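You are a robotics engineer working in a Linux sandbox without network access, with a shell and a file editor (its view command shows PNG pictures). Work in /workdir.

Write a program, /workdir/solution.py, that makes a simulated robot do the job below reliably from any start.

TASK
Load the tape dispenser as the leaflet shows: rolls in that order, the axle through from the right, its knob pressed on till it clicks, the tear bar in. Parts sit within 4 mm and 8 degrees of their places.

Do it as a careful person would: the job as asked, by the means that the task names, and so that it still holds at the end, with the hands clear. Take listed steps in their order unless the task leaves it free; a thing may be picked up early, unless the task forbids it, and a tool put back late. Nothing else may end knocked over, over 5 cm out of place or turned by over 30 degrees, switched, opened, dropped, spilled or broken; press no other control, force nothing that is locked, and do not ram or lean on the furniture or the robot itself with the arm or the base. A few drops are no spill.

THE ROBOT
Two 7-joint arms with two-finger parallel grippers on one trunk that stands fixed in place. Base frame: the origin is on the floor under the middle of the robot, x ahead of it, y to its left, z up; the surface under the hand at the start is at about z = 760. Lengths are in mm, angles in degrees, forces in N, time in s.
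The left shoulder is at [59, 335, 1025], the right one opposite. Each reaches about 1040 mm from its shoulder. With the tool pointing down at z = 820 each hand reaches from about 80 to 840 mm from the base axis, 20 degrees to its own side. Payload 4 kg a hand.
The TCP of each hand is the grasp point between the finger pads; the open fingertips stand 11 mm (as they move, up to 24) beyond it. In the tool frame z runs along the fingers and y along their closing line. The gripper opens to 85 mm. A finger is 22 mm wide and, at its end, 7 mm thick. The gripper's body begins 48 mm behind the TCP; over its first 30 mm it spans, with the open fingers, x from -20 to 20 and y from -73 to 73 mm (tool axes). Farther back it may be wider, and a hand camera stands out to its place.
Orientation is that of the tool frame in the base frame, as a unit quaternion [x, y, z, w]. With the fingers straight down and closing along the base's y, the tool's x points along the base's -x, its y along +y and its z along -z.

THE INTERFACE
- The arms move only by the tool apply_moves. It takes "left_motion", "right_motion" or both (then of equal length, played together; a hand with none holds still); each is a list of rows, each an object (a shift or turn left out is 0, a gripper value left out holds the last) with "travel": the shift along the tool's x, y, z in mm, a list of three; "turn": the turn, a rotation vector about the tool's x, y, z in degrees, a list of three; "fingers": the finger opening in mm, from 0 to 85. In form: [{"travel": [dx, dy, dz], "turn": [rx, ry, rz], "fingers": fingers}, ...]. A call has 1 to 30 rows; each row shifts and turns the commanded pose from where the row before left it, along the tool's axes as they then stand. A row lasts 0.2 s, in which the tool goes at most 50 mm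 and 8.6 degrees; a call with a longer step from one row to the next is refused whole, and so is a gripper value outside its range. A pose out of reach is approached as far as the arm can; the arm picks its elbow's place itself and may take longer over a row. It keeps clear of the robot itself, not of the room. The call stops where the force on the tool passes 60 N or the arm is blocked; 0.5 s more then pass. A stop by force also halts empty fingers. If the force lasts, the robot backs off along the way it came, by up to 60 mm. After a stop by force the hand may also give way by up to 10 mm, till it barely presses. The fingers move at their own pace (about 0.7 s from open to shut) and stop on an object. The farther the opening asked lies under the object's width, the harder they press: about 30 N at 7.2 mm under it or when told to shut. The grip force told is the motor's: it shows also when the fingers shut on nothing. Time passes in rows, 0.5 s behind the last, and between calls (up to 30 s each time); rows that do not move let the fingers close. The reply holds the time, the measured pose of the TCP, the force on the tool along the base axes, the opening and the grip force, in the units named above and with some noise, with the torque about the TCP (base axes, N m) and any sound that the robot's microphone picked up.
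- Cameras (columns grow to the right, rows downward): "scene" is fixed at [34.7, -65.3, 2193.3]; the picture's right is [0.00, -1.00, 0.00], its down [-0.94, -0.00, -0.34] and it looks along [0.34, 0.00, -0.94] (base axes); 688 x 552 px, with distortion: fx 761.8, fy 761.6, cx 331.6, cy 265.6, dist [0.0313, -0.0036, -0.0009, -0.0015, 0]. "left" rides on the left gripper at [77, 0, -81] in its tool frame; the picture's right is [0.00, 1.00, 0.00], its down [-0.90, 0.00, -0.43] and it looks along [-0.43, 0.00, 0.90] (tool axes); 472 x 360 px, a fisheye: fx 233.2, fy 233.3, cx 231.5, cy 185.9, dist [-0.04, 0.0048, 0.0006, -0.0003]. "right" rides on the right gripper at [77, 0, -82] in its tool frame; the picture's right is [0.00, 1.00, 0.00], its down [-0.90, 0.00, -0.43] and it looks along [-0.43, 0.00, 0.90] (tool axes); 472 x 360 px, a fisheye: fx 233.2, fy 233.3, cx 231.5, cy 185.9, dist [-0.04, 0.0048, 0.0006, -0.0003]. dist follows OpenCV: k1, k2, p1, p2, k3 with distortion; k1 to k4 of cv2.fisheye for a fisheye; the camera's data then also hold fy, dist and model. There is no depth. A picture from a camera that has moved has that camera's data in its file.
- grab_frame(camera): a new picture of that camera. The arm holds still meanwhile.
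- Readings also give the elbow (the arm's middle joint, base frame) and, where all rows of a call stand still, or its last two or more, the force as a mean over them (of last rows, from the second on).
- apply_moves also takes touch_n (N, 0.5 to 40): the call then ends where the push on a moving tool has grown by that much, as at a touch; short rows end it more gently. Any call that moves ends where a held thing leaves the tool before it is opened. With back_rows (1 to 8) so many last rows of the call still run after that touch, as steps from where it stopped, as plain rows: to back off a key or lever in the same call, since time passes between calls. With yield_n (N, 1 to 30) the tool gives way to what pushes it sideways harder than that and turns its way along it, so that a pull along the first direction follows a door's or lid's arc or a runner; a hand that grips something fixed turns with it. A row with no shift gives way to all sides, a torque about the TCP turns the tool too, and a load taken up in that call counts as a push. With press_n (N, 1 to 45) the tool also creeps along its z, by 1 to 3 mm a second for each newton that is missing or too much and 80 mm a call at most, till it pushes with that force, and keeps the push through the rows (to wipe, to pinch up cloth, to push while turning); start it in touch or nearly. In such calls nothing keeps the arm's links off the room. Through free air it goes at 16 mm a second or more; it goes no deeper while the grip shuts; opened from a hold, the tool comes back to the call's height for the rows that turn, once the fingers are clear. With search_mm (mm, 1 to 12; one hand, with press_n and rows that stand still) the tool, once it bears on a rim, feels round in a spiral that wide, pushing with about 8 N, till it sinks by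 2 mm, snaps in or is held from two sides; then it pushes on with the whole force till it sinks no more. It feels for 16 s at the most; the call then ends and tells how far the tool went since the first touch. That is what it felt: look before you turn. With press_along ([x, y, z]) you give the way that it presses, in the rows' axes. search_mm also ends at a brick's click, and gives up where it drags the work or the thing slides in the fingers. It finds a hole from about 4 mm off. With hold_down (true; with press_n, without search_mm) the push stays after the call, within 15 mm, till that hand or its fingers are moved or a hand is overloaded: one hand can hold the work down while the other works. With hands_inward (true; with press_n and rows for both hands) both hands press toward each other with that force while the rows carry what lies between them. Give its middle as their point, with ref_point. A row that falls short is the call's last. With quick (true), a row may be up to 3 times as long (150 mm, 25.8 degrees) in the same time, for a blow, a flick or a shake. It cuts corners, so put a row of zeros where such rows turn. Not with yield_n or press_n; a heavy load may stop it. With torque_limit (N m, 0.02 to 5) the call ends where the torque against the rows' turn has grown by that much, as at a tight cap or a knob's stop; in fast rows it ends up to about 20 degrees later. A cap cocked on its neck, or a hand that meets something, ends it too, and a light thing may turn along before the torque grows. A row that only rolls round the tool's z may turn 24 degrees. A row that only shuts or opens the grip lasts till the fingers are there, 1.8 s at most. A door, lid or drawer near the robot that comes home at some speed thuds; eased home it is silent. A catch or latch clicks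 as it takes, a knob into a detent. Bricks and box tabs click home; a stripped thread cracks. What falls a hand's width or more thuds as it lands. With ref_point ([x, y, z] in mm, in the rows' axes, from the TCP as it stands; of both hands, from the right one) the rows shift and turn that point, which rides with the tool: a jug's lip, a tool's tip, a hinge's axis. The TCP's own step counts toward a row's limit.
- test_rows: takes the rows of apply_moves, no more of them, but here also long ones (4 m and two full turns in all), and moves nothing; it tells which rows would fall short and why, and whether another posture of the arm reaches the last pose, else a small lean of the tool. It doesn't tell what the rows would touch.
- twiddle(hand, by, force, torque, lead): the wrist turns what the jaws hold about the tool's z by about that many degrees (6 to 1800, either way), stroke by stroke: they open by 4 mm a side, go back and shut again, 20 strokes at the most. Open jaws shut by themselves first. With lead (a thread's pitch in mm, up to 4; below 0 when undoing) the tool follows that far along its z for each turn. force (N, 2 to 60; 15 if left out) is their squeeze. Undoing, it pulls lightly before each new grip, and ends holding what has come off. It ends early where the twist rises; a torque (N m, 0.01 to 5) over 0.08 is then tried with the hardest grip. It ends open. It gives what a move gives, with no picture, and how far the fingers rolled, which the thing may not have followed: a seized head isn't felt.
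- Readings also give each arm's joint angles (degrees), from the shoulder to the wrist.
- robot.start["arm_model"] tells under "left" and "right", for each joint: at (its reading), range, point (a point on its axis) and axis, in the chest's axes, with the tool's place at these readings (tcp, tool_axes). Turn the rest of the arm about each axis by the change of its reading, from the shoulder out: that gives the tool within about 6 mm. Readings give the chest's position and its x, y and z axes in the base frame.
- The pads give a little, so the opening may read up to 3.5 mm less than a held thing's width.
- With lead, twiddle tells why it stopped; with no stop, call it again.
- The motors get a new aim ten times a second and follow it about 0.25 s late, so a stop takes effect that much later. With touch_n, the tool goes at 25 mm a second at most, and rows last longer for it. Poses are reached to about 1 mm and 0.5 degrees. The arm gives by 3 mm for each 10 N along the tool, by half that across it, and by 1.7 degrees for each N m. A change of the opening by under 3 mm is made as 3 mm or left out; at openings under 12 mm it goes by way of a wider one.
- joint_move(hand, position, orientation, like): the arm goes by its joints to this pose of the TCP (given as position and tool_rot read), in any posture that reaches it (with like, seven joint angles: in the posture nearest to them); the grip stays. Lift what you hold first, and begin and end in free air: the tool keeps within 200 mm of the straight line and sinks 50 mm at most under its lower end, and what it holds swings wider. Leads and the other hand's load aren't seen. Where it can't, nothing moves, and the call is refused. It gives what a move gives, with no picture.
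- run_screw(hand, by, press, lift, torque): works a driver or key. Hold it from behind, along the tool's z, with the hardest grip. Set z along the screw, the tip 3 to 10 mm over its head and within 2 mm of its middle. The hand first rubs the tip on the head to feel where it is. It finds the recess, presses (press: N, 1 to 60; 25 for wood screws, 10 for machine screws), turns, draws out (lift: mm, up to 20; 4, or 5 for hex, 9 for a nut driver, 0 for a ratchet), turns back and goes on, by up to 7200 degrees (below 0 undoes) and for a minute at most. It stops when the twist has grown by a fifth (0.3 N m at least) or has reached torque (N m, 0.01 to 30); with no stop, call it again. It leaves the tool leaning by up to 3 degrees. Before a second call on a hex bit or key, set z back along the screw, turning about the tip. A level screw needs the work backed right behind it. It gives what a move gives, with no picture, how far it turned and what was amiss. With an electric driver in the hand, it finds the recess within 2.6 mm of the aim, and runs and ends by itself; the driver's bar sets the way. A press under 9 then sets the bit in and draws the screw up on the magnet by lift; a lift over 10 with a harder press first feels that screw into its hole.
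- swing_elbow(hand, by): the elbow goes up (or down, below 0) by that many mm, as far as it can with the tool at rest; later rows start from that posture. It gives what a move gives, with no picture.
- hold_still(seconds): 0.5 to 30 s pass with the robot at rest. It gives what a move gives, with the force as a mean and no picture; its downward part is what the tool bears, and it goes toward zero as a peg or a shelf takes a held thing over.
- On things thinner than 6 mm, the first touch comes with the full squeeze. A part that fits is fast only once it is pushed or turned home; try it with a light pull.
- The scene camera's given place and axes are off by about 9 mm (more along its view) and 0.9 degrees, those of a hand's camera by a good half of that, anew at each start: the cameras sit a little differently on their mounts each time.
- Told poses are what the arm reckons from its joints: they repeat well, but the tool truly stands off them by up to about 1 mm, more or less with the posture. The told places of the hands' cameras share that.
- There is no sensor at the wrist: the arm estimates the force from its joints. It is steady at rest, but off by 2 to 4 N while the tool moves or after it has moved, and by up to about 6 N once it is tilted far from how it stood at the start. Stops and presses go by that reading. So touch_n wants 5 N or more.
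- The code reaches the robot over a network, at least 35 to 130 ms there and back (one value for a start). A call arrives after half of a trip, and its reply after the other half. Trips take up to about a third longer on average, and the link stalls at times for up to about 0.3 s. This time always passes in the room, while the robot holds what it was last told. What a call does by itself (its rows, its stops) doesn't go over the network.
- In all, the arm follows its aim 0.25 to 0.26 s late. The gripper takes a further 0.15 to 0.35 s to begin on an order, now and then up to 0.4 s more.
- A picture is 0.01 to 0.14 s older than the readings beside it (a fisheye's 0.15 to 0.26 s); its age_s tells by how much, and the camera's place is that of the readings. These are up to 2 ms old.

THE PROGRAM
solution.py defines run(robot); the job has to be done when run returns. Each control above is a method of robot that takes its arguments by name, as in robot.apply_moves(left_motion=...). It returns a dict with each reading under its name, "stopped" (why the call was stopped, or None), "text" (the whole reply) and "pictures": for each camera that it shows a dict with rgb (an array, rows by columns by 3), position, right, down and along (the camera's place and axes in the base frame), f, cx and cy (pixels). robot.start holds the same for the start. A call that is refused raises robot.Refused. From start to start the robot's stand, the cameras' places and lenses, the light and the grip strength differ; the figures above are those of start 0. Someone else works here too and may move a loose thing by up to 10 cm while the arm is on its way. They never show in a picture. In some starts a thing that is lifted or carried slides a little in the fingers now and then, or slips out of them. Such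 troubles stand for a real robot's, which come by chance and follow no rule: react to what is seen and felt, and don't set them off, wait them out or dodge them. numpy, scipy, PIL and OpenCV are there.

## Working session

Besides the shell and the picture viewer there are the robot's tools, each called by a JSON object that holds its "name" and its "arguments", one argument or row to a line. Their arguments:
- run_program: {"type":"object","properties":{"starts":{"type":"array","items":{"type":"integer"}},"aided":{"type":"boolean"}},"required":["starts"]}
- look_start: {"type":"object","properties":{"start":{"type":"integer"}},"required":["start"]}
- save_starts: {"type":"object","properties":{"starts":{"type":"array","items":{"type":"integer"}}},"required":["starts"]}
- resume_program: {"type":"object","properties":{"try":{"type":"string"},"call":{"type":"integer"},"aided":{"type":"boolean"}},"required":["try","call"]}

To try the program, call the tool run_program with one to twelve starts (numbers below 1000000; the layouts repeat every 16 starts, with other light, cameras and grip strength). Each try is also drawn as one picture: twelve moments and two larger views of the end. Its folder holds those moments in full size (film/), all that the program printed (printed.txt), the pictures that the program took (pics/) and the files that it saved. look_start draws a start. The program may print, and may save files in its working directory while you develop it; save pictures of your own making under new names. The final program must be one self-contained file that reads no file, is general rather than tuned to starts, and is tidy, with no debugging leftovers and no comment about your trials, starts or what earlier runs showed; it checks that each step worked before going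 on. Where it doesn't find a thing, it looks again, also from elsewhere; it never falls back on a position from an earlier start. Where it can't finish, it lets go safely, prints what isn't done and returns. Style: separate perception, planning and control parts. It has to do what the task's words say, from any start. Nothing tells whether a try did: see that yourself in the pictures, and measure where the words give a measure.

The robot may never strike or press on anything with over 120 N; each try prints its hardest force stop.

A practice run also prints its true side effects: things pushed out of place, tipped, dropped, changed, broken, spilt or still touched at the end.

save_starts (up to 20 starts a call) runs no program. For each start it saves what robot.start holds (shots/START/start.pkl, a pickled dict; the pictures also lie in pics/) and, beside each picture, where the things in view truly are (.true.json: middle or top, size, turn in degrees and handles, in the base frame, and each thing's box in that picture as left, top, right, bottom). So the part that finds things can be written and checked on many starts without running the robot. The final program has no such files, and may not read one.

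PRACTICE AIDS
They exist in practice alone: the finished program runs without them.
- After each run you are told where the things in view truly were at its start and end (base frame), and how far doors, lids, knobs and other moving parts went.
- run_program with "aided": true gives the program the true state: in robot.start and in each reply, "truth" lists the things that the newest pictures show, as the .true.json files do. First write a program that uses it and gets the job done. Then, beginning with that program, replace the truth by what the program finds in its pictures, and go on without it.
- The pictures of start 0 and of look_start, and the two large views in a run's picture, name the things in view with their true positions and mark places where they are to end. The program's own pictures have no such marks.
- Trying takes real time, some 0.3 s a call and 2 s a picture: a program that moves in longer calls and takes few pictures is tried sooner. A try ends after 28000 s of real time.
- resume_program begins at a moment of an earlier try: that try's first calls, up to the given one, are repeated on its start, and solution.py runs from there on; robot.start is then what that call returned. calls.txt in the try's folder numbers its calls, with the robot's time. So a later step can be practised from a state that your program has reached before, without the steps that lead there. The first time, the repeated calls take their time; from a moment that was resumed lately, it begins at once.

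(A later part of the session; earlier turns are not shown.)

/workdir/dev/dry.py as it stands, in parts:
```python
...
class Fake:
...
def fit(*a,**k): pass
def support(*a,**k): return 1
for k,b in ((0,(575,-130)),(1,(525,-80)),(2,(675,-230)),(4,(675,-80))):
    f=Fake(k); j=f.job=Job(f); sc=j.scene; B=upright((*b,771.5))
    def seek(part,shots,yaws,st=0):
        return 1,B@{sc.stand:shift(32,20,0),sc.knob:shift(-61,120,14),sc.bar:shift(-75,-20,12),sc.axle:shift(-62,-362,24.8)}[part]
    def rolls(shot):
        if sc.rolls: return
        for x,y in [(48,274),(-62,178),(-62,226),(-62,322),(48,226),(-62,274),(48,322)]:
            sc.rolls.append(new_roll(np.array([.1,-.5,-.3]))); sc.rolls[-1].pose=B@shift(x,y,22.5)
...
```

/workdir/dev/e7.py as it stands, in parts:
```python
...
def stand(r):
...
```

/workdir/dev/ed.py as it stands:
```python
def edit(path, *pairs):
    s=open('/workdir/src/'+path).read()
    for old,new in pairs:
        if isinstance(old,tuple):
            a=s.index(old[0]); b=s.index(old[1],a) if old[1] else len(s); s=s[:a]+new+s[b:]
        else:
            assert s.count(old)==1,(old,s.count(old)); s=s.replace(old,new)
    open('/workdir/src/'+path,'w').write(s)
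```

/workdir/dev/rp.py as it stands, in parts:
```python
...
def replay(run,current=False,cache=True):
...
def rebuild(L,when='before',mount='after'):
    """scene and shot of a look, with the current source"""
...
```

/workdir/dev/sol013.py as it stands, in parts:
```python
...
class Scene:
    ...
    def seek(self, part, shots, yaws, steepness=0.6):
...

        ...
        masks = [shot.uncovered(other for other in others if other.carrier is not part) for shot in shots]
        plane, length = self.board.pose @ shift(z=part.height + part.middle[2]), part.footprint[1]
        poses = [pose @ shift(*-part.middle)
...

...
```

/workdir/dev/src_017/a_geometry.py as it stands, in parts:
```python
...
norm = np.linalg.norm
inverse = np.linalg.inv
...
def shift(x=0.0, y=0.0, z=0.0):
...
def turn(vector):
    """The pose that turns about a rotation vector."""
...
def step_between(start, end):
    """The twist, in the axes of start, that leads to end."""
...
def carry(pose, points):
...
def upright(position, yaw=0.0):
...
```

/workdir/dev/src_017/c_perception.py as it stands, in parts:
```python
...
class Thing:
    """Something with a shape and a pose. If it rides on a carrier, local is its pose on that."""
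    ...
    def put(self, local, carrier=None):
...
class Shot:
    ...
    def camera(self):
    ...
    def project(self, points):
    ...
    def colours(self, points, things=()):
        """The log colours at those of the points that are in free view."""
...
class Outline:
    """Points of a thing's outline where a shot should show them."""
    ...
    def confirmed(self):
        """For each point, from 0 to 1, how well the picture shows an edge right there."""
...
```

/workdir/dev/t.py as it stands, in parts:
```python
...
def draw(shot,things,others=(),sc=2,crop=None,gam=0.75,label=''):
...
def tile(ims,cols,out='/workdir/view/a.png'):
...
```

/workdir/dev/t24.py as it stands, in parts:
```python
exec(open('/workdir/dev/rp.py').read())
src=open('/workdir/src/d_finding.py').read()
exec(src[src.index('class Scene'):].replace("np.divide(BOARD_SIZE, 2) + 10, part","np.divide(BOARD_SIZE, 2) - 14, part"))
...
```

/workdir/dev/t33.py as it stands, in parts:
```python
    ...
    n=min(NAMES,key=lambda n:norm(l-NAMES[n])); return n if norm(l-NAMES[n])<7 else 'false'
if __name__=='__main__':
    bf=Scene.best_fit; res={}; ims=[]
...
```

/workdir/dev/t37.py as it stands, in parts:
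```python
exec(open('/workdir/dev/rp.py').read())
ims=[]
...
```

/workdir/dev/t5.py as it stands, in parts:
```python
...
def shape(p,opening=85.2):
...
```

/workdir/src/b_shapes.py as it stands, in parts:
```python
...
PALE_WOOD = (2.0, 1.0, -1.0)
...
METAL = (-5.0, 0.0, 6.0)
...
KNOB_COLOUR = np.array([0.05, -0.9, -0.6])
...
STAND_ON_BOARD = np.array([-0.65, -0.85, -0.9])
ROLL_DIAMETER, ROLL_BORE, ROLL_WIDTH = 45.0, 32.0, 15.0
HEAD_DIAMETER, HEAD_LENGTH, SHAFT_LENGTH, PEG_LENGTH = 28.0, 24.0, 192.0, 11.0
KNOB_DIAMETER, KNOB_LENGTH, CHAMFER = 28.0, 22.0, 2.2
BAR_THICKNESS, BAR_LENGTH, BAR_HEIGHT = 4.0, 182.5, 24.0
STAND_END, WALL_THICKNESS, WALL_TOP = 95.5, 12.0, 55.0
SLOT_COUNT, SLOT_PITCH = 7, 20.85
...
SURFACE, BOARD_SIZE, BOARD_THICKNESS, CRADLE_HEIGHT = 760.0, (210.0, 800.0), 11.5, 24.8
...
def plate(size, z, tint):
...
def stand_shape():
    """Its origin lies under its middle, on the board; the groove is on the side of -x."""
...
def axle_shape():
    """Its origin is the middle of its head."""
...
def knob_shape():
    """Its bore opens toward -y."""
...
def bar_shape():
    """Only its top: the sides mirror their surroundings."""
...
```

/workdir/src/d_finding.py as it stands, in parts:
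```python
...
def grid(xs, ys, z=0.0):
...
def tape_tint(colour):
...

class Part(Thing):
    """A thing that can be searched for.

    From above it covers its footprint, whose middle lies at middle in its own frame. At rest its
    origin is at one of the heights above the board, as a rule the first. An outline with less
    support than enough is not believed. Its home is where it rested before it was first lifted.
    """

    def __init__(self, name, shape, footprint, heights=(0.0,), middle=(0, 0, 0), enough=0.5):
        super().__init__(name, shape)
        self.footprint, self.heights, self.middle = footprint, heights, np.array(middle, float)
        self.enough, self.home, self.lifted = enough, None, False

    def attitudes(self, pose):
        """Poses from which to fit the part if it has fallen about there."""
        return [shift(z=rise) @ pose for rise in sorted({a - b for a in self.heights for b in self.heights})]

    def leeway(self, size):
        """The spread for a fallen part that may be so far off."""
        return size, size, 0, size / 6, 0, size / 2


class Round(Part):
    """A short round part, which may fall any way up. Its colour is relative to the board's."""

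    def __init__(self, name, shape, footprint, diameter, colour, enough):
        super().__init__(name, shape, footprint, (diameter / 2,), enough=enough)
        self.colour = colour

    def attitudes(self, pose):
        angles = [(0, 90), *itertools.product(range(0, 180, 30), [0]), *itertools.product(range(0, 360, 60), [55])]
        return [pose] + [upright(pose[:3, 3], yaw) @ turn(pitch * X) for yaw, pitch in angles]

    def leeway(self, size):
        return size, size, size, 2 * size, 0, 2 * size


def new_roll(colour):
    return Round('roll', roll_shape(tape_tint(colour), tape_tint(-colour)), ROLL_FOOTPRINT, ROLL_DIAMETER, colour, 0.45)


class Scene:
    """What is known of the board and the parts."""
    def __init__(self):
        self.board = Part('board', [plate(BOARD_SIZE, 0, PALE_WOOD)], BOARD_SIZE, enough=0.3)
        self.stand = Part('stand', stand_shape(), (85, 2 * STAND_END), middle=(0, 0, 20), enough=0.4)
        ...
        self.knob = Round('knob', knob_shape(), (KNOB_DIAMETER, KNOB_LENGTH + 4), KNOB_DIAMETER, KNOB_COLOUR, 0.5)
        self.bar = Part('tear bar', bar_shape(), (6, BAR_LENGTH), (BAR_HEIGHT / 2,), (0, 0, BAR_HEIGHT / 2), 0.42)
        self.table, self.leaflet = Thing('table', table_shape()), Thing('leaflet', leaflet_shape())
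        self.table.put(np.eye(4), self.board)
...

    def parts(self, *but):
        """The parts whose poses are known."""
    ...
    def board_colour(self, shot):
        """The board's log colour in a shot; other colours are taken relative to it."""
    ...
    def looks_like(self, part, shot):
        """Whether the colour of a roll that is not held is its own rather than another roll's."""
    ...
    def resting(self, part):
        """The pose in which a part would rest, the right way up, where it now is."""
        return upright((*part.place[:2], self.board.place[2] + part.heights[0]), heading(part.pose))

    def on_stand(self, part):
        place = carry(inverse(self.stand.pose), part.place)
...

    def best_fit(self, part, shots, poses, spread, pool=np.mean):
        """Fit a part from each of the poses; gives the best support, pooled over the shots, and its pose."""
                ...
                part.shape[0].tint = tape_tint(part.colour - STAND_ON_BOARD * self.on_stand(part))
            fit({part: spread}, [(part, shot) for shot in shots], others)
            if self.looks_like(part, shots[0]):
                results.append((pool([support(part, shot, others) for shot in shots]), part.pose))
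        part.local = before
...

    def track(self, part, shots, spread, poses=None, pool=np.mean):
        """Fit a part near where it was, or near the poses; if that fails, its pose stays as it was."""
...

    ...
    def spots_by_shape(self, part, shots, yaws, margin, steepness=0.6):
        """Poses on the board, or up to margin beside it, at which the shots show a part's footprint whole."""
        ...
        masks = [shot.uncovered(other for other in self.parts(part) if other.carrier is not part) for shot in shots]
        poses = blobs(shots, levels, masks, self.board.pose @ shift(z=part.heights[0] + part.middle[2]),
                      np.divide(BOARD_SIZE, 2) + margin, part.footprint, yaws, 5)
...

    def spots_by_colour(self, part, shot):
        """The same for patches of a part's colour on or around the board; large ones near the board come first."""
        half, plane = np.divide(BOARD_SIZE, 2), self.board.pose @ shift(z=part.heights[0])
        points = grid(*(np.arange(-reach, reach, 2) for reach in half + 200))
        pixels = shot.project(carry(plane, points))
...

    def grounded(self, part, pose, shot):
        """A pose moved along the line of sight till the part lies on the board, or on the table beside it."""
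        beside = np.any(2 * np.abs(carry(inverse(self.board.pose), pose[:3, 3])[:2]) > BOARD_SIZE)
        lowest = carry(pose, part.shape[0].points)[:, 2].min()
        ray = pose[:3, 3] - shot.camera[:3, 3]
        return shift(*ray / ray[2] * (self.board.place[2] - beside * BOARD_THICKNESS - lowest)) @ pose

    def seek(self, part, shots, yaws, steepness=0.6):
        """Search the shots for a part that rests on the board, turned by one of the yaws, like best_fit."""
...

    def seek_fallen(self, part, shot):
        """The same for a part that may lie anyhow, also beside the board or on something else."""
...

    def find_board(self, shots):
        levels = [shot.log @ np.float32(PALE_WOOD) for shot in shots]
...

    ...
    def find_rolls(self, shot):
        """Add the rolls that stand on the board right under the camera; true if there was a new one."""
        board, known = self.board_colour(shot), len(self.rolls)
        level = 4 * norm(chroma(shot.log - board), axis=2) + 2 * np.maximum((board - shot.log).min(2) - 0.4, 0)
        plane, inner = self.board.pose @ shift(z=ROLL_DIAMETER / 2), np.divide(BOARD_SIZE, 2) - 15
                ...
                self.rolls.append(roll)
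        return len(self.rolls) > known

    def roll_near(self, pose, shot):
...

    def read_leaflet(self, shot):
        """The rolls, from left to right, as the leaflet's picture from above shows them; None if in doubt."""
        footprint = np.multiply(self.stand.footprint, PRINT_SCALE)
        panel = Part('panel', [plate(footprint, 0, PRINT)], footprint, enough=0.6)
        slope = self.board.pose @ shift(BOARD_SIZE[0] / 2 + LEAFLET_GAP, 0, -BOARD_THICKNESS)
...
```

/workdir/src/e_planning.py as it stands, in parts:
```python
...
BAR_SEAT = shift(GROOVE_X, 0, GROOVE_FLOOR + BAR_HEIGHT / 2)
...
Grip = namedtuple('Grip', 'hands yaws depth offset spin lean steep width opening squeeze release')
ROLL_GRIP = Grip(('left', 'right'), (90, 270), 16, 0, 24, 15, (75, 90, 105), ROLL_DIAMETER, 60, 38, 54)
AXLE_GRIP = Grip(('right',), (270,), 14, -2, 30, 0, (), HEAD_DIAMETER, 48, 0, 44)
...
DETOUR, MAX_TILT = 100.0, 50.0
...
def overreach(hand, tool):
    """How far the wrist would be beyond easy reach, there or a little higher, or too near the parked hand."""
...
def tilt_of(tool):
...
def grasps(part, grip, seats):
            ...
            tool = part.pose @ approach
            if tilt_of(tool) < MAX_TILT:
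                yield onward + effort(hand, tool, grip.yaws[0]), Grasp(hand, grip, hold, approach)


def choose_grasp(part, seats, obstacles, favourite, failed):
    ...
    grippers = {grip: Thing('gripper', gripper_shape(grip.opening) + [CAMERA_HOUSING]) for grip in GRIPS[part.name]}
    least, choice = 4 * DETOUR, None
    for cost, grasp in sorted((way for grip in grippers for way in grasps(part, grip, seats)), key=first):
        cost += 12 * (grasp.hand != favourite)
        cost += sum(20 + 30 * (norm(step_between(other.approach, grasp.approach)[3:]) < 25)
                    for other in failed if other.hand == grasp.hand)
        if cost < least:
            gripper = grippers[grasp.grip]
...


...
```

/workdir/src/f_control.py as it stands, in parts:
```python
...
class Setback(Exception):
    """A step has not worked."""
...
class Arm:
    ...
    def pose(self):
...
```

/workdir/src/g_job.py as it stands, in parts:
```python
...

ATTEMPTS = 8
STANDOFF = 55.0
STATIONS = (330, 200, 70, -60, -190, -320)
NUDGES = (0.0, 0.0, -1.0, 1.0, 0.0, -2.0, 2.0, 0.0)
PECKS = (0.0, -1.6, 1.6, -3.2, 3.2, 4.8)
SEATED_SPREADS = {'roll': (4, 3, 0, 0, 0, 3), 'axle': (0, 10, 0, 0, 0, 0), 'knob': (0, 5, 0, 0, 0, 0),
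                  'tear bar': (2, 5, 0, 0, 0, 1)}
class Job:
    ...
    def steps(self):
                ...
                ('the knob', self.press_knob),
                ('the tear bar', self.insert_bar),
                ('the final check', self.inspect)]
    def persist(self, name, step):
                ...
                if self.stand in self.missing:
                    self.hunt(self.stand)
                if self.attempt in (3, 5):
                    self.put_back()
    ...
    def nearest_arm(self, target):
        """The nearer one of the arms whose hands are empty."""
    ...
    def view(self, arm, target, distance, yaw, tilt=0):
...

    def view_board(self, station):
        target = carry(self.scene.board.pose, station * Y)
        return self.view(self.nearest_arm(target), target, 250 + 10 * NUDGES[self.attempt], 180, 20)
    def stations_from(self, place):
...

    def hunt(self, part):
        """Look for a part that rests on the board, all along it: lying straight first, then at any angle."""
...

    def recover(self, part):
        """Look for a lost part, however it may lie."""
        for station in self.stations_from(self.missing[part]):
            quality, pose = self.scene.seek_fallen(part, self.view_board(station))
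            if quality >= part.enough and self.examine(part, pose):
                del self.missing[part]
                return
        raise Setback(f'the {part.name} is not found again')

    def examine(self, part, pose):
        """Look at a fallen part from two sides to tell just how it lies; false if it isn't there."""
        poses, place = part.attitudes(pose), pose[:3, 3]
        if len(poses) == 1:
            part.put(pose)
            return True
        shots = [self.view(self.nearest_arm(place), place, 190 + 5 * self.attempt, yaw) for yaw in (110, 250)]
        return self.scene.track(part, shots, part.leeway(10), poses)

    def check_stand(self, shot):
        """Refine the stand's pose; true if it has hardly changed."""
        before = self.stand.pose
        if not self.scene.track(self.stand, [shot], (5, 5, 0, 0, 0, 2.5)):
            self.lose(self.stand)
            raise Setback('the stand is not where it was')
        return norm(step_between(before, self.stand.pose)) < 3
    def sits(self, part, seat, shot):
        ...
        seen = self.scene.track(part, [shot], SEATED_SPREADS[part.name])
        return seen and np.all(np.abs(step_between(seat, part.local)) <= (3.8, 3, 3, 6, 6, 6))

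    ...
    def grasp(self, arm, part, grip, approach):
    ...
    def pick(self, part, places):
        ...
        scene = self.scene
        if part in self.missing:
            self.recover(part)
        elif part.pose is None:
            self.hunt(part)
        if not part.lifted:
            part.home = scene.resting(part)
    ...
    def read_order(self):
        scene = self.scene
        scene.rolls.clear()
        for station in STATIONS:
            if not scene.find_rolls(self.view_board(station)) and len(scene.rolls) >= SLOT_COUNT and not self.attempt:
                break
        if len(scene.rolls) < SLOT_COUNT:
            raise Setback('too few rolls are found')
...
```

View /workdir/view/a.png

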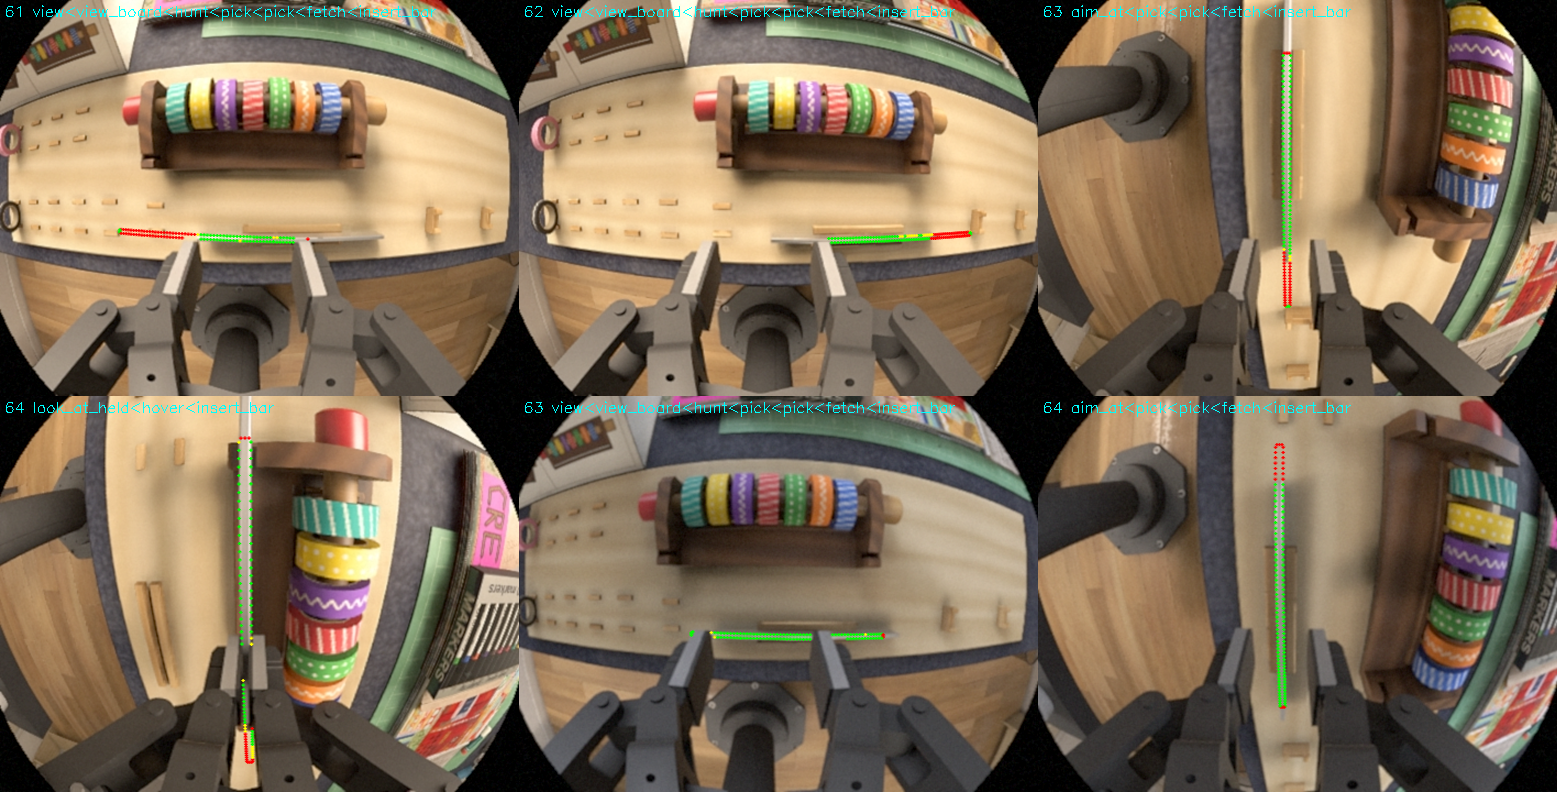

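```bash
cd /workdir && python3 - <<'E'
exec(open('dev/ed.py').read())
edit('d_finding.py',
 ('''    def attitudes(self, pose):
        """Poses from which''','''    def fit(self, shots, spread, others):
        fit({self: spread}, [(self, shot) for shot in shots], others)

    def attitudes(self, pose):
        """Poses from which'''),
 ('''def new_roll(colour):''','''class Bar(Part):
    """The tear bar, whose ends hardly show."""

    def fit(self, shots, spread, others):
        """If it may be far off along itself, it first slides to where its sides show within its length."""
        if spread[1] > 5:
            super().fit(shots, (spread[0], 0, *spread[2:]), others)
            line = Thing('line', [plate((BAR_THICKNESS, 2 * BAR_LENGTH), BAR_HEIGHT / 2, METAL)], self.pose)
            offsets = np.arange(-BAR_LENGTH / 2, BAR_LENGTH / 2)
            scores = -0.01 * np.abs(offsets)
            for shot in shots:
                outline = Outline(line, shot, others)
                along = carry(inverse(self.pose), outline.points)[:, 1]
                scores += (np.abs(along - offsets[:, None]) < BAR_LENGTH / 2) @ (outline.confirmed() - 0.4)
            self.pose = self.pose @ shift(y=offsets[scores.argmax()])
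        super().fit(shots, np.minimum(spread, 5), others)


def new_roll(colour):'''),
 ("self.bar = Part('tear bar'","self.bar = Bar('tear bar'"),
 ("            fit({part: spread}, [(part, shot) for shot in shots], others)\n","            part.fit(shots, spread, others)\n"))
E
cat > dev/t38.py <<'E'
exec(open('/workdir/dev/rp.py').read())
import re
runs=[r for r in sorted(os.listdir('runs')) if r[:3] in('013','016','017','018')]
for run in runs:
    Ls=[L for L in replay(run) if 'insert_bar' in L['stack'] and 'astray' not in L['stack']]
    out=[]
    for L in Ls[:5]:
        sc,s,by=rebuild(L); st=L['stack']; old=[e for e in L['events'] if e[0]=='fit' and e[1]=='tear bar']
        if not old or old[0][3] is None: continue
        if 'hunt' in st or 'recover' in st: q,p=sc.seek(sc.bar,[s],range(-12,13,4)); ref=sc.board.pose@shift(-75,-20,12); tag='H'
        elif 'aim_at' in st: q,p=sc.best_fit(sc.bar,[s],[sc.bar.pose],(8,8,0,0,0,3)); ref=sc.board.pose@shift(-75,-20,12); tag='A'
        else: q,p=sc.best_fit(sc.bar,[s],[sc.bar.pose],(1.5,6,0,0,0,1)); ref=sc.bar.pose; tag='F'
        out.append(f'{tag} {old[0][2]:.2f}/{step_between(ref,old[0][3])[1]:.0f}>{q:.2f}/{step_between(ref,p)[1]:.0f}' if p is not None else tag+' none')
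    if out: print(run[1:],' | '.join(out))
E
python3 dev/t38.py
```

```text
13_start16 H 0.61/-1>0.61/-1 | A 0.63/-1>0.63/-1 | F 0.82/0>0.82/0 | F 0.82/-0>0.82/-0 | F 0.79/-0>0.79/-0
13_start18 H 0.63/-1>0.63/-0 | A 0.63/-0>0.63/-0 | F 0.83/-0>0.83/-0 | F 0.83/0>0.83/0 | F 0.83/-0>0.83/-0
13_start20 H 0.58/2>0.58/2 | H 0.57/-0>0.57/-0 | H 0.67/-0>0.67/-0 | A 0.63/-0>0.63/-0 | F 0.83/-0>0.83/-0
13_start21 H 0.63/1>0.63/1 | A 0.67/1>0.67/1 | F 0.89/1>0.89/1 | F 0.85/-0>0.85/-0 | F 0.72/1>0.72/1
13_start22 H 0.67/-1>0.68/-1 | A 0.68/-1>0.68/-1 | F 0.86/0>0.86/0 | F 0.88/0>0.88/0 | F 0.77/-0>0.77/-0
13_start23 H 0.66/-3>0.66/-3 | A 0.61/-2>0.61/-2 | F 0.74/0>0.74/0 | F 0.74/0>0.74/0 | F 0.77/0>0.77/0
13_start25 H 0.56/12>0.48/-1 | H 0.56/-3>0.56/-3 | H 0.62/-3>0.62/-3 | A 0.56/-3>0.56/-3 | F 0.77/-0>0.77/-0
13_start26 H 0.45/-101>0.42/-1 | H 0.46/-1>0.46/-1 | H 0.52/-1>0.51/-0 | H 0.58/-2>0.58/-2
13_start27 H 0.56/-1>0.56/-1 | H 0.55/2>0.55/2 | H 0.39/56>0.56/1 | H 0.52/0>0.53/-0 | H 0.32/158>0.11/298
17_start4 H 0.56/20>0.56/20 | A 0.29/21>0.61/-0 | H 0.51/-1>0.51/-0 | A 0.63/-1>0.63/-1 | F 0.69/-1>0.69/-1
17_start5 H 0.59/1>0.59/1 | A 0.60/1>0.60/1 | F 0.79/-0>0.79/-0
18_start11 H 0.42/-54>0.33/10 | H 0.49/2>0.49/2 | H 0.28/46>0.37/2 | H 0.55/-0>0.55/-0 | A 0.49/-1>0.49/-1
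18_start13 H 0.46/80>0.37/4 | H 0.57/-52>0.33/-2 | A 0.53/-47>0.44/9 | F 0.31/0>0.85/49 | F 0.31/-1>0.86/49
```

```bash
cd /workdir && python3 - <<'E'
exec(open('dev/ed.py').read())
edit('d_finding.py',
 ('''    def attitudes(self, pose):
        """Poses from which''','''    def support(self, shot, others):
        return support(self, shot, others)

    def attitudes(self, pose):
        """Poses from which'''),
 (('class Bar(Part)','def new_roll'),'''class Bar(Part):
    """The tear bar. Its ends hardly show: they are told by where its sides stop."""

    def sides(self, shot, others):
        """For points on the lines of its sides: how far along they are, and how well they are confirmed."""
        line = Thing('line', [plate((BAR_THICKNESS, 2 * BAR_LENGTH), BAR_HEIGHT / 2, METAL)], self.pose)
        outline = Outline(line, shot, others)
        return carry(inverse(self.pose), outline.points)[:, 1], outline.confirmed()

    def fit(self, shots, spread, others):
        super().fit(shots, (spread[0], 0, *spread[2:]), others)
        along, confirmed = np.hstack([self.sides(shot, others) for shot in shots])
        offsets = np.arange(-BAR_LENGTH / 2, BAR_LENGTH / 2, 0.5)
        scores = (np.abs(along - offsets[:, None]) < BAR_LENGTH / 2) @ (confirmed - 0.4) - 0.01 * np.abs(offsets)
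        self.pose = self.pose @ shift(y=offsets[scores.argmax()])
        super().fit(shots, np.minimum(spread, 4), others)

    def support(self, shot, others):
        along, confirmed = self.sides(shot, others)
        inside, beyond = np.abs(along) < BAR_LENGTH / 2, np.abs(np.abs(along) - BAR_LENGTH / 2 - 15) < 12
        return confirmed[inside].sum() / max(inside.sum(), 50) - confirmed[beyond].sum() / max(2 * beyond.sum(), 1)


'''),
 ("pool([support(part, shot, others) for shot in shots])","pool([part.support(shot, others) for shot in shots])"))
E
python3 dev/t38.py & cd /workdir; cat > dev/t39.py <<'E'
exec(open('/workdir/dev/rp.py').read())
runs=[r for r in sorted(os.listdir('runs')) if r[:3] in('013','017','018')]
T,F,S=[],[],[]
for run in runs:
    Ls=replay(run)
    for L in [L for L in Ls if 'view_board' in L['stack'] and 'insert_bar' not in L['stack']][:5]:
        sc,s,by=rebuild(L); ref=sc.board.pose@shift(-75,-20,12)
        for pose in sc.spots_by_shape(sc.bar,[s],range(-12,13,4),-14)+sc.spots_by_shape(sc.bar,[s],range(0,180,4),20)[:3]:
            q,p=sc.best_fit(sc.bar,[s],[pose],(10,20,0,0,0,3.6))
            if p is None: continue
            d=step_between(ref,p); (T if abs(d[0])<5 and abs(d[1])<60 else F).append((q,d[0],d[1],d[5]))
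    for L in [L for L in Ls if 'astray' in L['stack'] and any(e[0]=='fit' and e[1]=='tear bar' for e in L['events'])]:
        sc,s,by=rebuild(L,'after'); sc.bar.put(BAR_SEAT,sc.stand); q,p=sc.best_fit(sc.bar,[s],[sc.bar.pose],SEATED_SPREADS['tear bar']); S.append((q,*step_between(sc.bar.pose,p)[:2]))
print('true',len(T),np.percentile(np.array(T),[0,5,25,50,95,100],axis=0).T); print('false',len(F),np.array(sorted(F)[-10:]));print('seated',np.array(S).T)
E
python3 dev/t39.py > /tmp/o.txt; wait; cat /tmp/o.txt
```

```text
13_start16 H 0.61/-1>0.78/-1 | A 0.63/-1>0.81/-1 | F 0.82/0>0.78/0 | F 0.82/-0>0.76/-0 | F 0.79/-0>0.77/-0
13_start18 H 0.63/-1>0.80/2 | A 0.63/-0>0.87/-0 | F 0.83/-0>0.85/-0 | F 0.83/0>0.86/0 | F 0.83/-0>0.86/-0
13_start20 H 0.58/2>0.68/2 | H 0.57/-0>0.74/-0 | H 0.67/-0>0.70/-0 | A 0.63/-0>0.84/-0 | F 0.83/-0>0.85/-0
13_start21 H 0.63/1>0.83/1 | A 0.67/1>0.86/1 | F 0.89/1>0.87/1 | F 0.85/-0>0.87/-0 | F 0.72/1>0.88/1
13_start22 H 0.67/-1>0.83/-1 | A 0.68/-1>0.84/-1 | F 0.86/0>0.80/0 | F 0.88/0>0.82/0 | F 0.77/-0>0.89/-0
13_start23 H 0.66/-3>0.86/-3 | A 0.61/-2>0.79/-2 | F 0.74/0>0.72/0 | F 0.74/0>0.73/0 | F 0.77/0>0.90/0
13_start25 H 0.56/12>0.72/2 | H 0.56/-3>0.70/-3 | H 0.62/-3>0.70/-2 | A 0.56/-3>0.81/-3 | F 0.77/-0>0.75/-0
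13_start26 H 0.45/-101>0.62/-2 | H 0.46/-1>0.66/-1 | H 0.52/-1>0.66/-1 | H 0.58/-2>0.59/-2
13_start27 H 0.56/-1>0.79/-1 | H 0.55/2>0.74/2 | H 0.39/56>0.76/5 | H 0.52/0>0.61/-0 | H 0.32/158>0.20/297
17_start4 H 0.56/20>0.71/2 | A 0.29/21>0.81/-0 | H 0.51/-1>0.73/1 | A 0.63/-1>0.80/-1 | F 0.69/-1>0.71/-1
17_start5 H 0.59/1>0.82/1 | A 0.60/1>0.80/1 | F 0.79/-0>0.83/-0
18_start11 H 0.42/-54>0.68/8 | H 0.49/2>0.69/2 | H 0.28/46>0.56/7 | H 0.55/-0>0.64/-1 | A 0.49/-1>0.77/-1
18_start13 H 0.46/80>0.69/4 | H 0.57/-52>0.65/3 | A 0.53/-47>0.86/8 | F 0.31/0>0.67/49 | F 0.31/-1>0.69/49
true 554 [[  0.29   0.49   0.66   0.73   0.81   0.83]
 [ -2.67  -1.95  -0.4    0.35   2.92   4.43]
 [-48.13  -3.13  -0.73   0.28  17.52  58.5 ]
 [ -0.61  -0.44  -0.14   0.06   1.   179.99]]
false 176 [[   0.34  -41.3   176.11 -177.09]
 [   0.35  -39.75 -142.44 -179.83]
 [   0.35  -40.15 -136.63 -179.45]
 [   0.35  -29.29  -49.48  179.11]
 [   0.35  -40.02  320.48   -0.26]
 [   0.36  -39.63  -84.9   179.73]
 [   0.36  -38.74  -27.09  179.89]
 [   0.43  -36.4   107.62  179.8 ]
 [   0.46    5.79    2.78    1.26]
 [   0.5    -0.05   64.56    0.48]]
seated [[0.85 0.64 0.88 0.83 0.91 0.68]
 [0.62 1.01 0.05 0.27 0.44 0.68]
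 [0.56 1.47 0.3  1.81 0.5  2.15]]
```

```bash
cd /workdir && python3 - <<'E'
exec(open('dev/ed.py').read())
edit('d_finding.py',
 (('class Part(Thing)','class Bar(Part)'),'''class Part(Thing):
    """A thing that can be searched for.

    From above it covers its footprint, whose middle lies at middle in its own frame. At rest its
    origin is at height above the board. An outline with less support than enough is not believed.
    Its home is where it rested before it was first lifted.
    """
    tumbles = False

    def __init__(self, name, shape, footprint, enough, height=0.0, middle=(0, 0, 0)):
        super().__init__(name, shape)
        self.footprint, self.enough, self.height, self.middle = footprint, enough, height, np.array(middle, float)
        self.home, self.lifted = None, False

    def fit(self, shots, spread, others):
        fit({self: spread}, [(self, shot) for shot in shots], others)

    def support(self, shot, others):
        return support(self, shot, others)

    def attitudes(self, pose):
        """Poses from which to fit the part if it has come to lie about there."""
        return [pose]

    def leeway(self, size):
        """The spread for a lost part that may be so far off."""
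        return size, size, 0, 0, 0, size / 2


class Axle(Part):
    """It may lie in its cradle, on the board or on the table."""
    tumbles = True

    def attitudes(self, pose):
        return [shift(z=rise) @ pose for rise in (0, -BOARD_THICKNESS, BOARD_THICKNESS)]

    def leeway(self, size):
        return size, size, 0, size / 6, 0, size / 2


class Round(Part):
    """A short round part, which may fall any way up. Its colour is relative to the board's."""
    tumbles = True

    def __init__(self, name, shape, footprint, enough, diameter, colour):
        super().__init__(name, shape, footprint, enough, diameter / 2)
        self.colour = colour

    def attitudes(self, pose):
        angles = [(0, 90), *itertools.product(range(0, 180, 30), [0]), *itertools.product(range(0, 360, 60), [55])]
        return [pose] + [upright(pose[:3, 3], yaw) @ turn(pitch * X) for yaw, pitch in angles]

    def leeway(self, size):
        return size, size, size, 2 * size, 0, 2 * size


'''),
 ("ROLL_FOOTPRINT, ROLL_DIAMETER, colour, 0.45)","ROLL_FOOTPRINT, 0.45, ROLL_DIAMETER, colour)"),
 (("        self.board = Part(","        self.table, self.leaflet"),'''        self.board = Part('board', [plate(BOARD_SIZE, 0, PALE_WOOD)], BOARD_SIZE, 0.3)
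        self.stand = Part('stand', stand_shape(), (85, 2 * STAND_END), 0.4, middle=(0, 0, 20))
        self.axle = Axle('axle', axle_shape(), (19, HEAD_LENGTH + SHAFT_LENGTH), 0.4, CRADLE_HEIGHT,
                         middle=(0, SHAFT_LENGTH / 2, 0))
        self.knob = Round('knob', knob_shape(), (KNOB_DIAMETER, KNOB_LENGTH + 4), 0.5, KNOB_DIAMETER, KNOB_COLOUR)
        self.bar = Bar('tear bar', bar_shape(), (6, BAR_LENGTH), 0.5, BAR_HEIGHT / 2, middle=(0, 0, BAR_HEIGHT / 2))
'''),
 ("self.board.place[2] + part.heights[0])","self.board.place[2] + part.height)"),
 (("    def on_stand(","    def track("),'''    def beside_board(self, points):
        return np.any(2 * np.abs(carry(inverse(self.board.pose), points)[..., :2]) > BOARD_SIZE)

    def clearance(self, part, pose):
        """How high a part at that pose is above the board, or above the table if it is beside the board."""
        points = carry(pose, part.shape[0].points)
        return points[:, 2].min() - self.board.place[2] + BOARD_THICKNESS * self.beside_board(points)

    def backdrop(self, part, shot):
        """The colour that a part is seen against, relative to the board's."""
        over_stand = np.all(2 * np.abs(carry(inverse(self.stand.pose), part.place)[:2]) < self.stand.footprint)
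        if over_stand and part.carrier in (None, self.stand):
            return STAND_ON_BOARD
        if part.carrier is None and self.beside_board(part.place):
            around = shot.colours(part.place + grid(*[np.linspace(-50, 50, 12)] * 2))
            if len(around):
                return np.median(around, axis=0) - self.board_colour(shot)
        return 0

    def has_room(self, part):
        """Whether a loose part is neither sunk into the board nor in another part's place."""
        return (part.carrier is not None or not part.tumbles or self.clearance(part, part.pose) > -6
                and all(norm(part.place - other.place) > 14 for other in self.parts(part)))

    def best_fit(self, part, shots, poses, spread, pool=np.mean):
        """Fit a part from each of the poses; gives the best support, pooled over the shots, and its pose."""
        before, best, others = part.local, (0.0, None), self.parts()
        for part.pose in poses:
            if part in self.rolls:
                part.shape[0].tint = tape_tint(part.colour - self.backdrop(part, shots[0]))
            part.fit(shots, spread, others)
            quality = pool([part.support(shot, others) for shot in shots])
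            if quality > best[0] and self.has_room(part) and self.looks_like(part, shots[0]):
                best = quality, part.pose
        part.local = before
        return best

'''),
 ("shift(z=part.heights[0] + part.middle[2])","shift(z=part.height + part.middle[2])"),
 ("self.board.pose @ shift(z=part.heights[0])\n","self.board.pose @ shift(z=part.height)\n"),
 (("    def grounded(","    def seek("),'''    def grounded(self, part, pose, shot):
        """A pose moved along the line of sight till the part lies on the board or the table."""
        ray = pose[:3, 3] - shot.camera[:3, 3]
        return shift(*-ray / ray[2] * self.clearance(part, pose)) @ pose

'''),
 (("    def seek_fallen(","    def find_board"),'''    def seek_lost(self, part, shot):
        """The same for a part that may be turned anyhow or, if it tumbles, lie beside the board or on something."""
        if isinstance(part, Round):
            spots = self.spots_by_colour(part, shot)
        else:
            spots = self.spots_by_shape(part, [shot], range(0, 360, 4), 20 + 130 * part.tumbles)
        poses = [pose for spot in spots for pose in part.attitudes(spot)]
        if part.tumbles:
            poses += [self.grounded(part, pose, shot) for pose in poses]
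        return self.best_fit(part, [shot], poses, part.leeway(12))

'''),
 ("footprint, enough=0.6)","footprint, 0.6)"),
 ('''        """Add the rolls that stand on the board right under the camera; true if there was a new one."""
        board, known = self.board_colour(shot), len(self.rolls)
''','''        """Add the rolls that stand on the board right under the camera."""
        board = self.board_colour(shot)
'''),
 ("        return len(self.rolls) > known\n",""),
 ('''    def read_leaflet(''','''    def find_parts(self, shots):
        """Find the loose parts in shots from along the board."""
        self.rolls.clear()
        for shot in shots:
            self.find_rolls(shot)
        for part in (self.knob, self.axle, self.bar):
            quality, pose = max((self.seek(part, [shot], range(-12, 13, 4)) for shot in shots), key=first)
            part.put(pose if quality >= part.enough else None)

    def read_leaflet('''),
)
edit('e_planning.py',
 ("16, 0, 24, 15, (75, 90, 105), ROLL_DIAMETER","16, 0, 24, 15, (30, 45, 60, 75, 90, 105), ROLL_DIAMETER"),
 ("            if tilt_of(tool) < MAX_TILT:\n","            if tilt_of(tool) < MAX_TILT and overreach(hand, tool) < 35:\n"),
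 ('''        cost += sum(20 + 30 * (norm(step_between(other.approach, grasp.approach)[3:]) < 25)
                    for other in failed if other.hand == grasp.hand)
''','''        cost += sum(40 * (other.grip == grasp.grip) + 10 * (other.hand == grasp.hand)
                    + 30 * (abs(other.approach[:3, 1] @ grasp.approach[:3, 1]) > 0.9) for other in failed)
'''),
 ("least, choice = 4 * DETOUR, None","least, choice = (4 + len(failed)) * DETOUR, None"))
edit('g_job.py',
 ('''ATTEMPTS = 8
''',''),
 ("NUDGES = (0.0, 0.0, -1.0, 1.0, 0.0, -2.0, 2.0, 0.0)\n","NUDGES = (0.0, 0.0, -1.0, 1.0, 0.0, -2.0, 2.0, 0.0, 0.0, 0.0)\nATTEMPTS = len(NUDGES)\n"),
 ("                    self.hunt(self.stand)\n                if self.attempt in (3, 5):","                    self.recover(self.stand)\n                if self.attempt in (3, 5, 8):"),
 ("target = carry(self.scene.board.pose, station * Y)","target = carry(self.scene.board.pose, (-25, station, 0))"),
 (("    def hunt(","    def check_stand"),'''    def recover(self, part):
        """Look all along the board for a lost part. A doubtful find waits till no clear one has turned up."""
        doubtful = (0.0, None)
        for station in self.stations_from(self.missing.get(part, self.stand.place)):
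            quality, pose = self.scene.seek_lost(part, self.view_board(station))
            if quality < part.enough + 0.15:
                doubtful = max(doubtful, (quality, pose), key=first)
            elif self.examine(part, pose):
                break
        else:
            if doubtful[0] < part.enough or not self.examine(part, doubtful[1]):
                raise Setback(f'the {part.name} is not found')
        self.missing.pop(part, None)

    def examine(self, part, pose):
        """Look at a part that may have tumbled from two sides, to tell just how it lies; false if it isn't there."""
        if not part.tumbles:
            part.put(pose)
            return True
        place = pose[:3, 3]
        shots = [self.view(self.nearest_arm(place), place, 190 + 5 * self.attempt, yaw) for yaw in (110, 250)]
        return self.scene.track(part, shots, part.leeway(10), part.attitudes(pose))

'''),
 ("<= (3.8, 3, 3, 6, 6, 6))","<= (4, 4, 3, 6, 6, 6))"),
 ('''        if part in self.missing:
            self.recover(part)
        elif part.pose is None:
            self.hunt(part)
''','''        if part.pose is None:
            self.recover(part)
'''),
 (("        scene.rolls.clear()\n","        if len(scene.rolls) < SLOT_COUNT:"),'''        scene.find_parts([self.view_board(station) for station in STATIONS])
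'''),
)
for f in ('dev/t27.py',):
    s=open(f).read().replace('seek_fallen','seek_lost'); open(f,'w').write(s)
s=open('dev/dry.py').read()
s=s.replace("    def rolls(shot):\n        if sc.rolls: return\n","    def rolls(shot):\n        if sc.rolls: return\n")
open('dev/dry.py','w').write(s)
E
grep -n 'heights\|hunt\|seek_fallen\|on_stand' src/*.py; python3 dev/dry.py | cut -c1-100 | grep -v '^   '; cat > dev/t40.py <<'E'
exec(open('/workdir/dev/rp.py').read())
# lost parts of run 018/017: (run, look indices of the far views, label, truth)
def after_drop(run):
    Ls=replay(run); n=max([L['i'] for L in Ls if any(e[0]=='say' and 'DROPPED' in e[1] for e in L['events'])]); return Ls[n],Ls[n+1:]
def case(run,true,nfar=2):
    L0,Ls=after_drop(run); far=[L for L in Ls if 'view_board' in L['stack']][:nfar]; near=[L for L in Ls if 'examine' in L['stack']][:2]
    lab=[e[1] for e in far[0]['events'] if e[0]=='fit'][0]
    for L in far:
        sc,s,by=rebuild(L); B=sc.board.pose
        for p,l in ((sc.knob,shift(-61,120,14)),(sc.bar,shift(-75,-20,12)),(sc.axle,shift(-62,-362,24.8))):
            if p.pose is None and p.name!=lab: p.put(B@l)
        if lab.startswith('roll'):
            old=[p for p in L0['before']['parts'] if p['label']==lab][0]; part=new_roll(old['colour']); sc.rolls.append(part)
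        else: part={'knob':sc.knob,'axle':sc.axle}[lab]
        t=time.time(); q,p=sc.seek_lost(part,s); mid=lambda p:carry(p,(0,101.5,0)) if part is sc.axle else p[:3,3]
        print(run,lab,f'{q:.2f}',p is not None and np.round(mid(p)-true),f'{time.time()-t:.0f}s')
    return sc,part,[rebuild(L)[1] for L in near],p
if __name__=='__main__':
    for run,true in (('018_start8',(643,-203,794)),('018_start10',(801,-80,773)),('018_start14',(844,-210,774)),('017_start3',(734,-70,767)),('017_start0',(737,-101,786))): case(run,true)
E
python3 dev/t40.py
```

```text
src/g_job.py:317:        heights = []
src/g_job.py:324:            heights.append(self.stand.place[2])
src/g_job.py:325:        self.scene.level(np.mean(heights))
Still running in the background as job /tmp/bash_jobs.1000/fed95142c3ab (pid 6172).
```

```bash
cd /workdir && ps aux | grep python | head; cat /tmp/bash_jobs.1000/fed95142c3ab/stdout /tmp/bash_jobs.1000/fed95142c3ab/stderr | tail -20
```

```text
agent     6199  0.0  0.0   4320  2624 ?        S    11:48   0:00 grep python
src/g_job.py:317:        heights = []
src/g_job.py:324:            heights.append(self.stand.place[2])
src/g_job.py:325:        self.scene.level(np.mean(heights))
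```

```bash
cd /workdir && kill 6176; sleep 1; python3 - <<'E'
s=open('dev/dry.py').read()
s=s.replace("def support(*a,**k): return 1\n","def support(*a,**k): return 1\nBar.fit=lambda *a:None; Bar.support=lambda *a:1; Scene.has_room=lambda *a:True\n")
open('dev/dry.py','w').write(s)
E
timeout 200 python3 dev/dry.py | cut -c1-150 | tail -8; sleep 45; cat /tmp/bash_jobs.1000/fed95142c3ab/stdout /tmp/bash_jobs.1000/fed95142c3ab/stderr | tail -12
```

```text
   roll l lean 0 tilt 0 yaw 90 carry 2 0.2s;   roll l lean 0 tilt 0 yaw 90 carry 4 0.2s;   roll l lean 0 tilt 0 yaw 90 carry 6 0.2s;   roll l lean 0 t
0 263 120 {'left': [694.0, 63.0, 318.0], 'right': [691.0, 42.0, 297.0]} 209
   roll l lean 0 tilt 0 yaw 90 carry 0 0.2s;   roll l lean 0 tilt 0 yaw 90 carry 0 0.2s;   roll l lean 0 tilt 0 yaw 90 carry 0 0.2s;   roll l lean 0 t
1 258 120 {'left': [698.0, 99.0, 318.0], 'right': [611.0, 57.0, 297.0]} 209
   roll r lean 10 tilt 16 yaw 91 carry 5 0.2s;   roll r lean 0 tilt 0 yaw 90 carry 2 0.2s;   roll r lean 0 tilt 0 yaw 90 carry 0 0.2s;   roll r lean 0
2 264 120 {'left': [699.0, 127.0, 312.0], 'right': [703.0, 51.0, 297.0]} 209
   roll l lean 0 tilt 0 yaw 90 carry 14 0.3s;   roll l lean 0 tilt 0 yaw 90 carry 16 0.3s;   roll l lean 0 tilt 0 yaw 90 carry 18 0.3s;   roll l lean 
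4 262 120 {'left': [701.0, 96.0, 303.0], 'right': [697.0, 63.0, 297.0]} 209
src/g_job.py:317:        heights = []
src/g_job.py:324:            heights.append(self.stand.place[2])
src/g_job.py:325:        self.scene.level(np.mean(heights))
018_start8 roll4 0.32 [-4. 15.  0.] 2s
018_start8 roll4 0.60 [ 79. 327.  -3.] 3s
018_start10 roll2 0.55 [-0. -0.  2.] 2s
018_start10 roll2 0.77 [ 2. -0. -1.] 2s
018_start14 axle 0.39 [ -6. -17.  13.] 6s
017_start3 roll7 0.48 [-3. -3.  7.] 2s
017_start3 roll7 0.43 [-15. -11.  23.] 2s
017_start0 roll7 0.71 [ 1.  2. -5.] 4s
017_start0 roll7 0.62 [-3.  1.  1.] 4s
```

```bash
cd /workdir && cat > dev/t41.py <<'E'
__name__='x'
exec(open('/workdir/dev/t40.py').read())
ims=[]
sl=Scene.seek_lost
def seek_lost(sc,part,s):
    q,p=sl(sc,part,s)
    spots=sc.spots_by_colour(part,s) if isinstance(part,Round) else sc.spots_by_shape(part,[s],range(0,360,4),150)
    print([np.round(x[:3,3]).tolist() for x in spots])
    part.put(p); im=draw(s,[part],sc.parts(),sc=1.6)
    for x in spots: cv2.circle(im,tuple((s.project(x[:3,3])*1.6).astype(int)),4,(255,0,255),-1)
    ims.append(im); return q,p
Scene.seek_lost=seek_lost
case('018_start8',(643,-203,794)); case('018_start14',(844,-210,774)); case('017_start3',(734,-70,767),1)
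tile(ims,2)
E
python3 dev/t41.py
```

```text
[[642.0, -202.0, 793.0], [614.0, -114.0, 793.0]]
018_start8 roll4 0.32 [-4. 15.  0.] 3s
[[642.0, -208.0, 793.0], [616.0, -110.0, 793.0], [708.0, 130.0, 793.0]]
018_start8 roll4 0.60 [ 79. 327.  -3.] 3s
[[821.0, -116.0, 797.0], [826.0, -269.0, 797.0], [832.0, -151.0, 797.0], [812.0, -173.0, 797.0], [835.0, -225.0, 797.0]]
018_start14 axle 0.39 [ -6. -17.  13.] 12s
[[718.0, -78.0, 794.0]]
017_start3 roll7 0.48 [-3. -3.  7.] 2s
```

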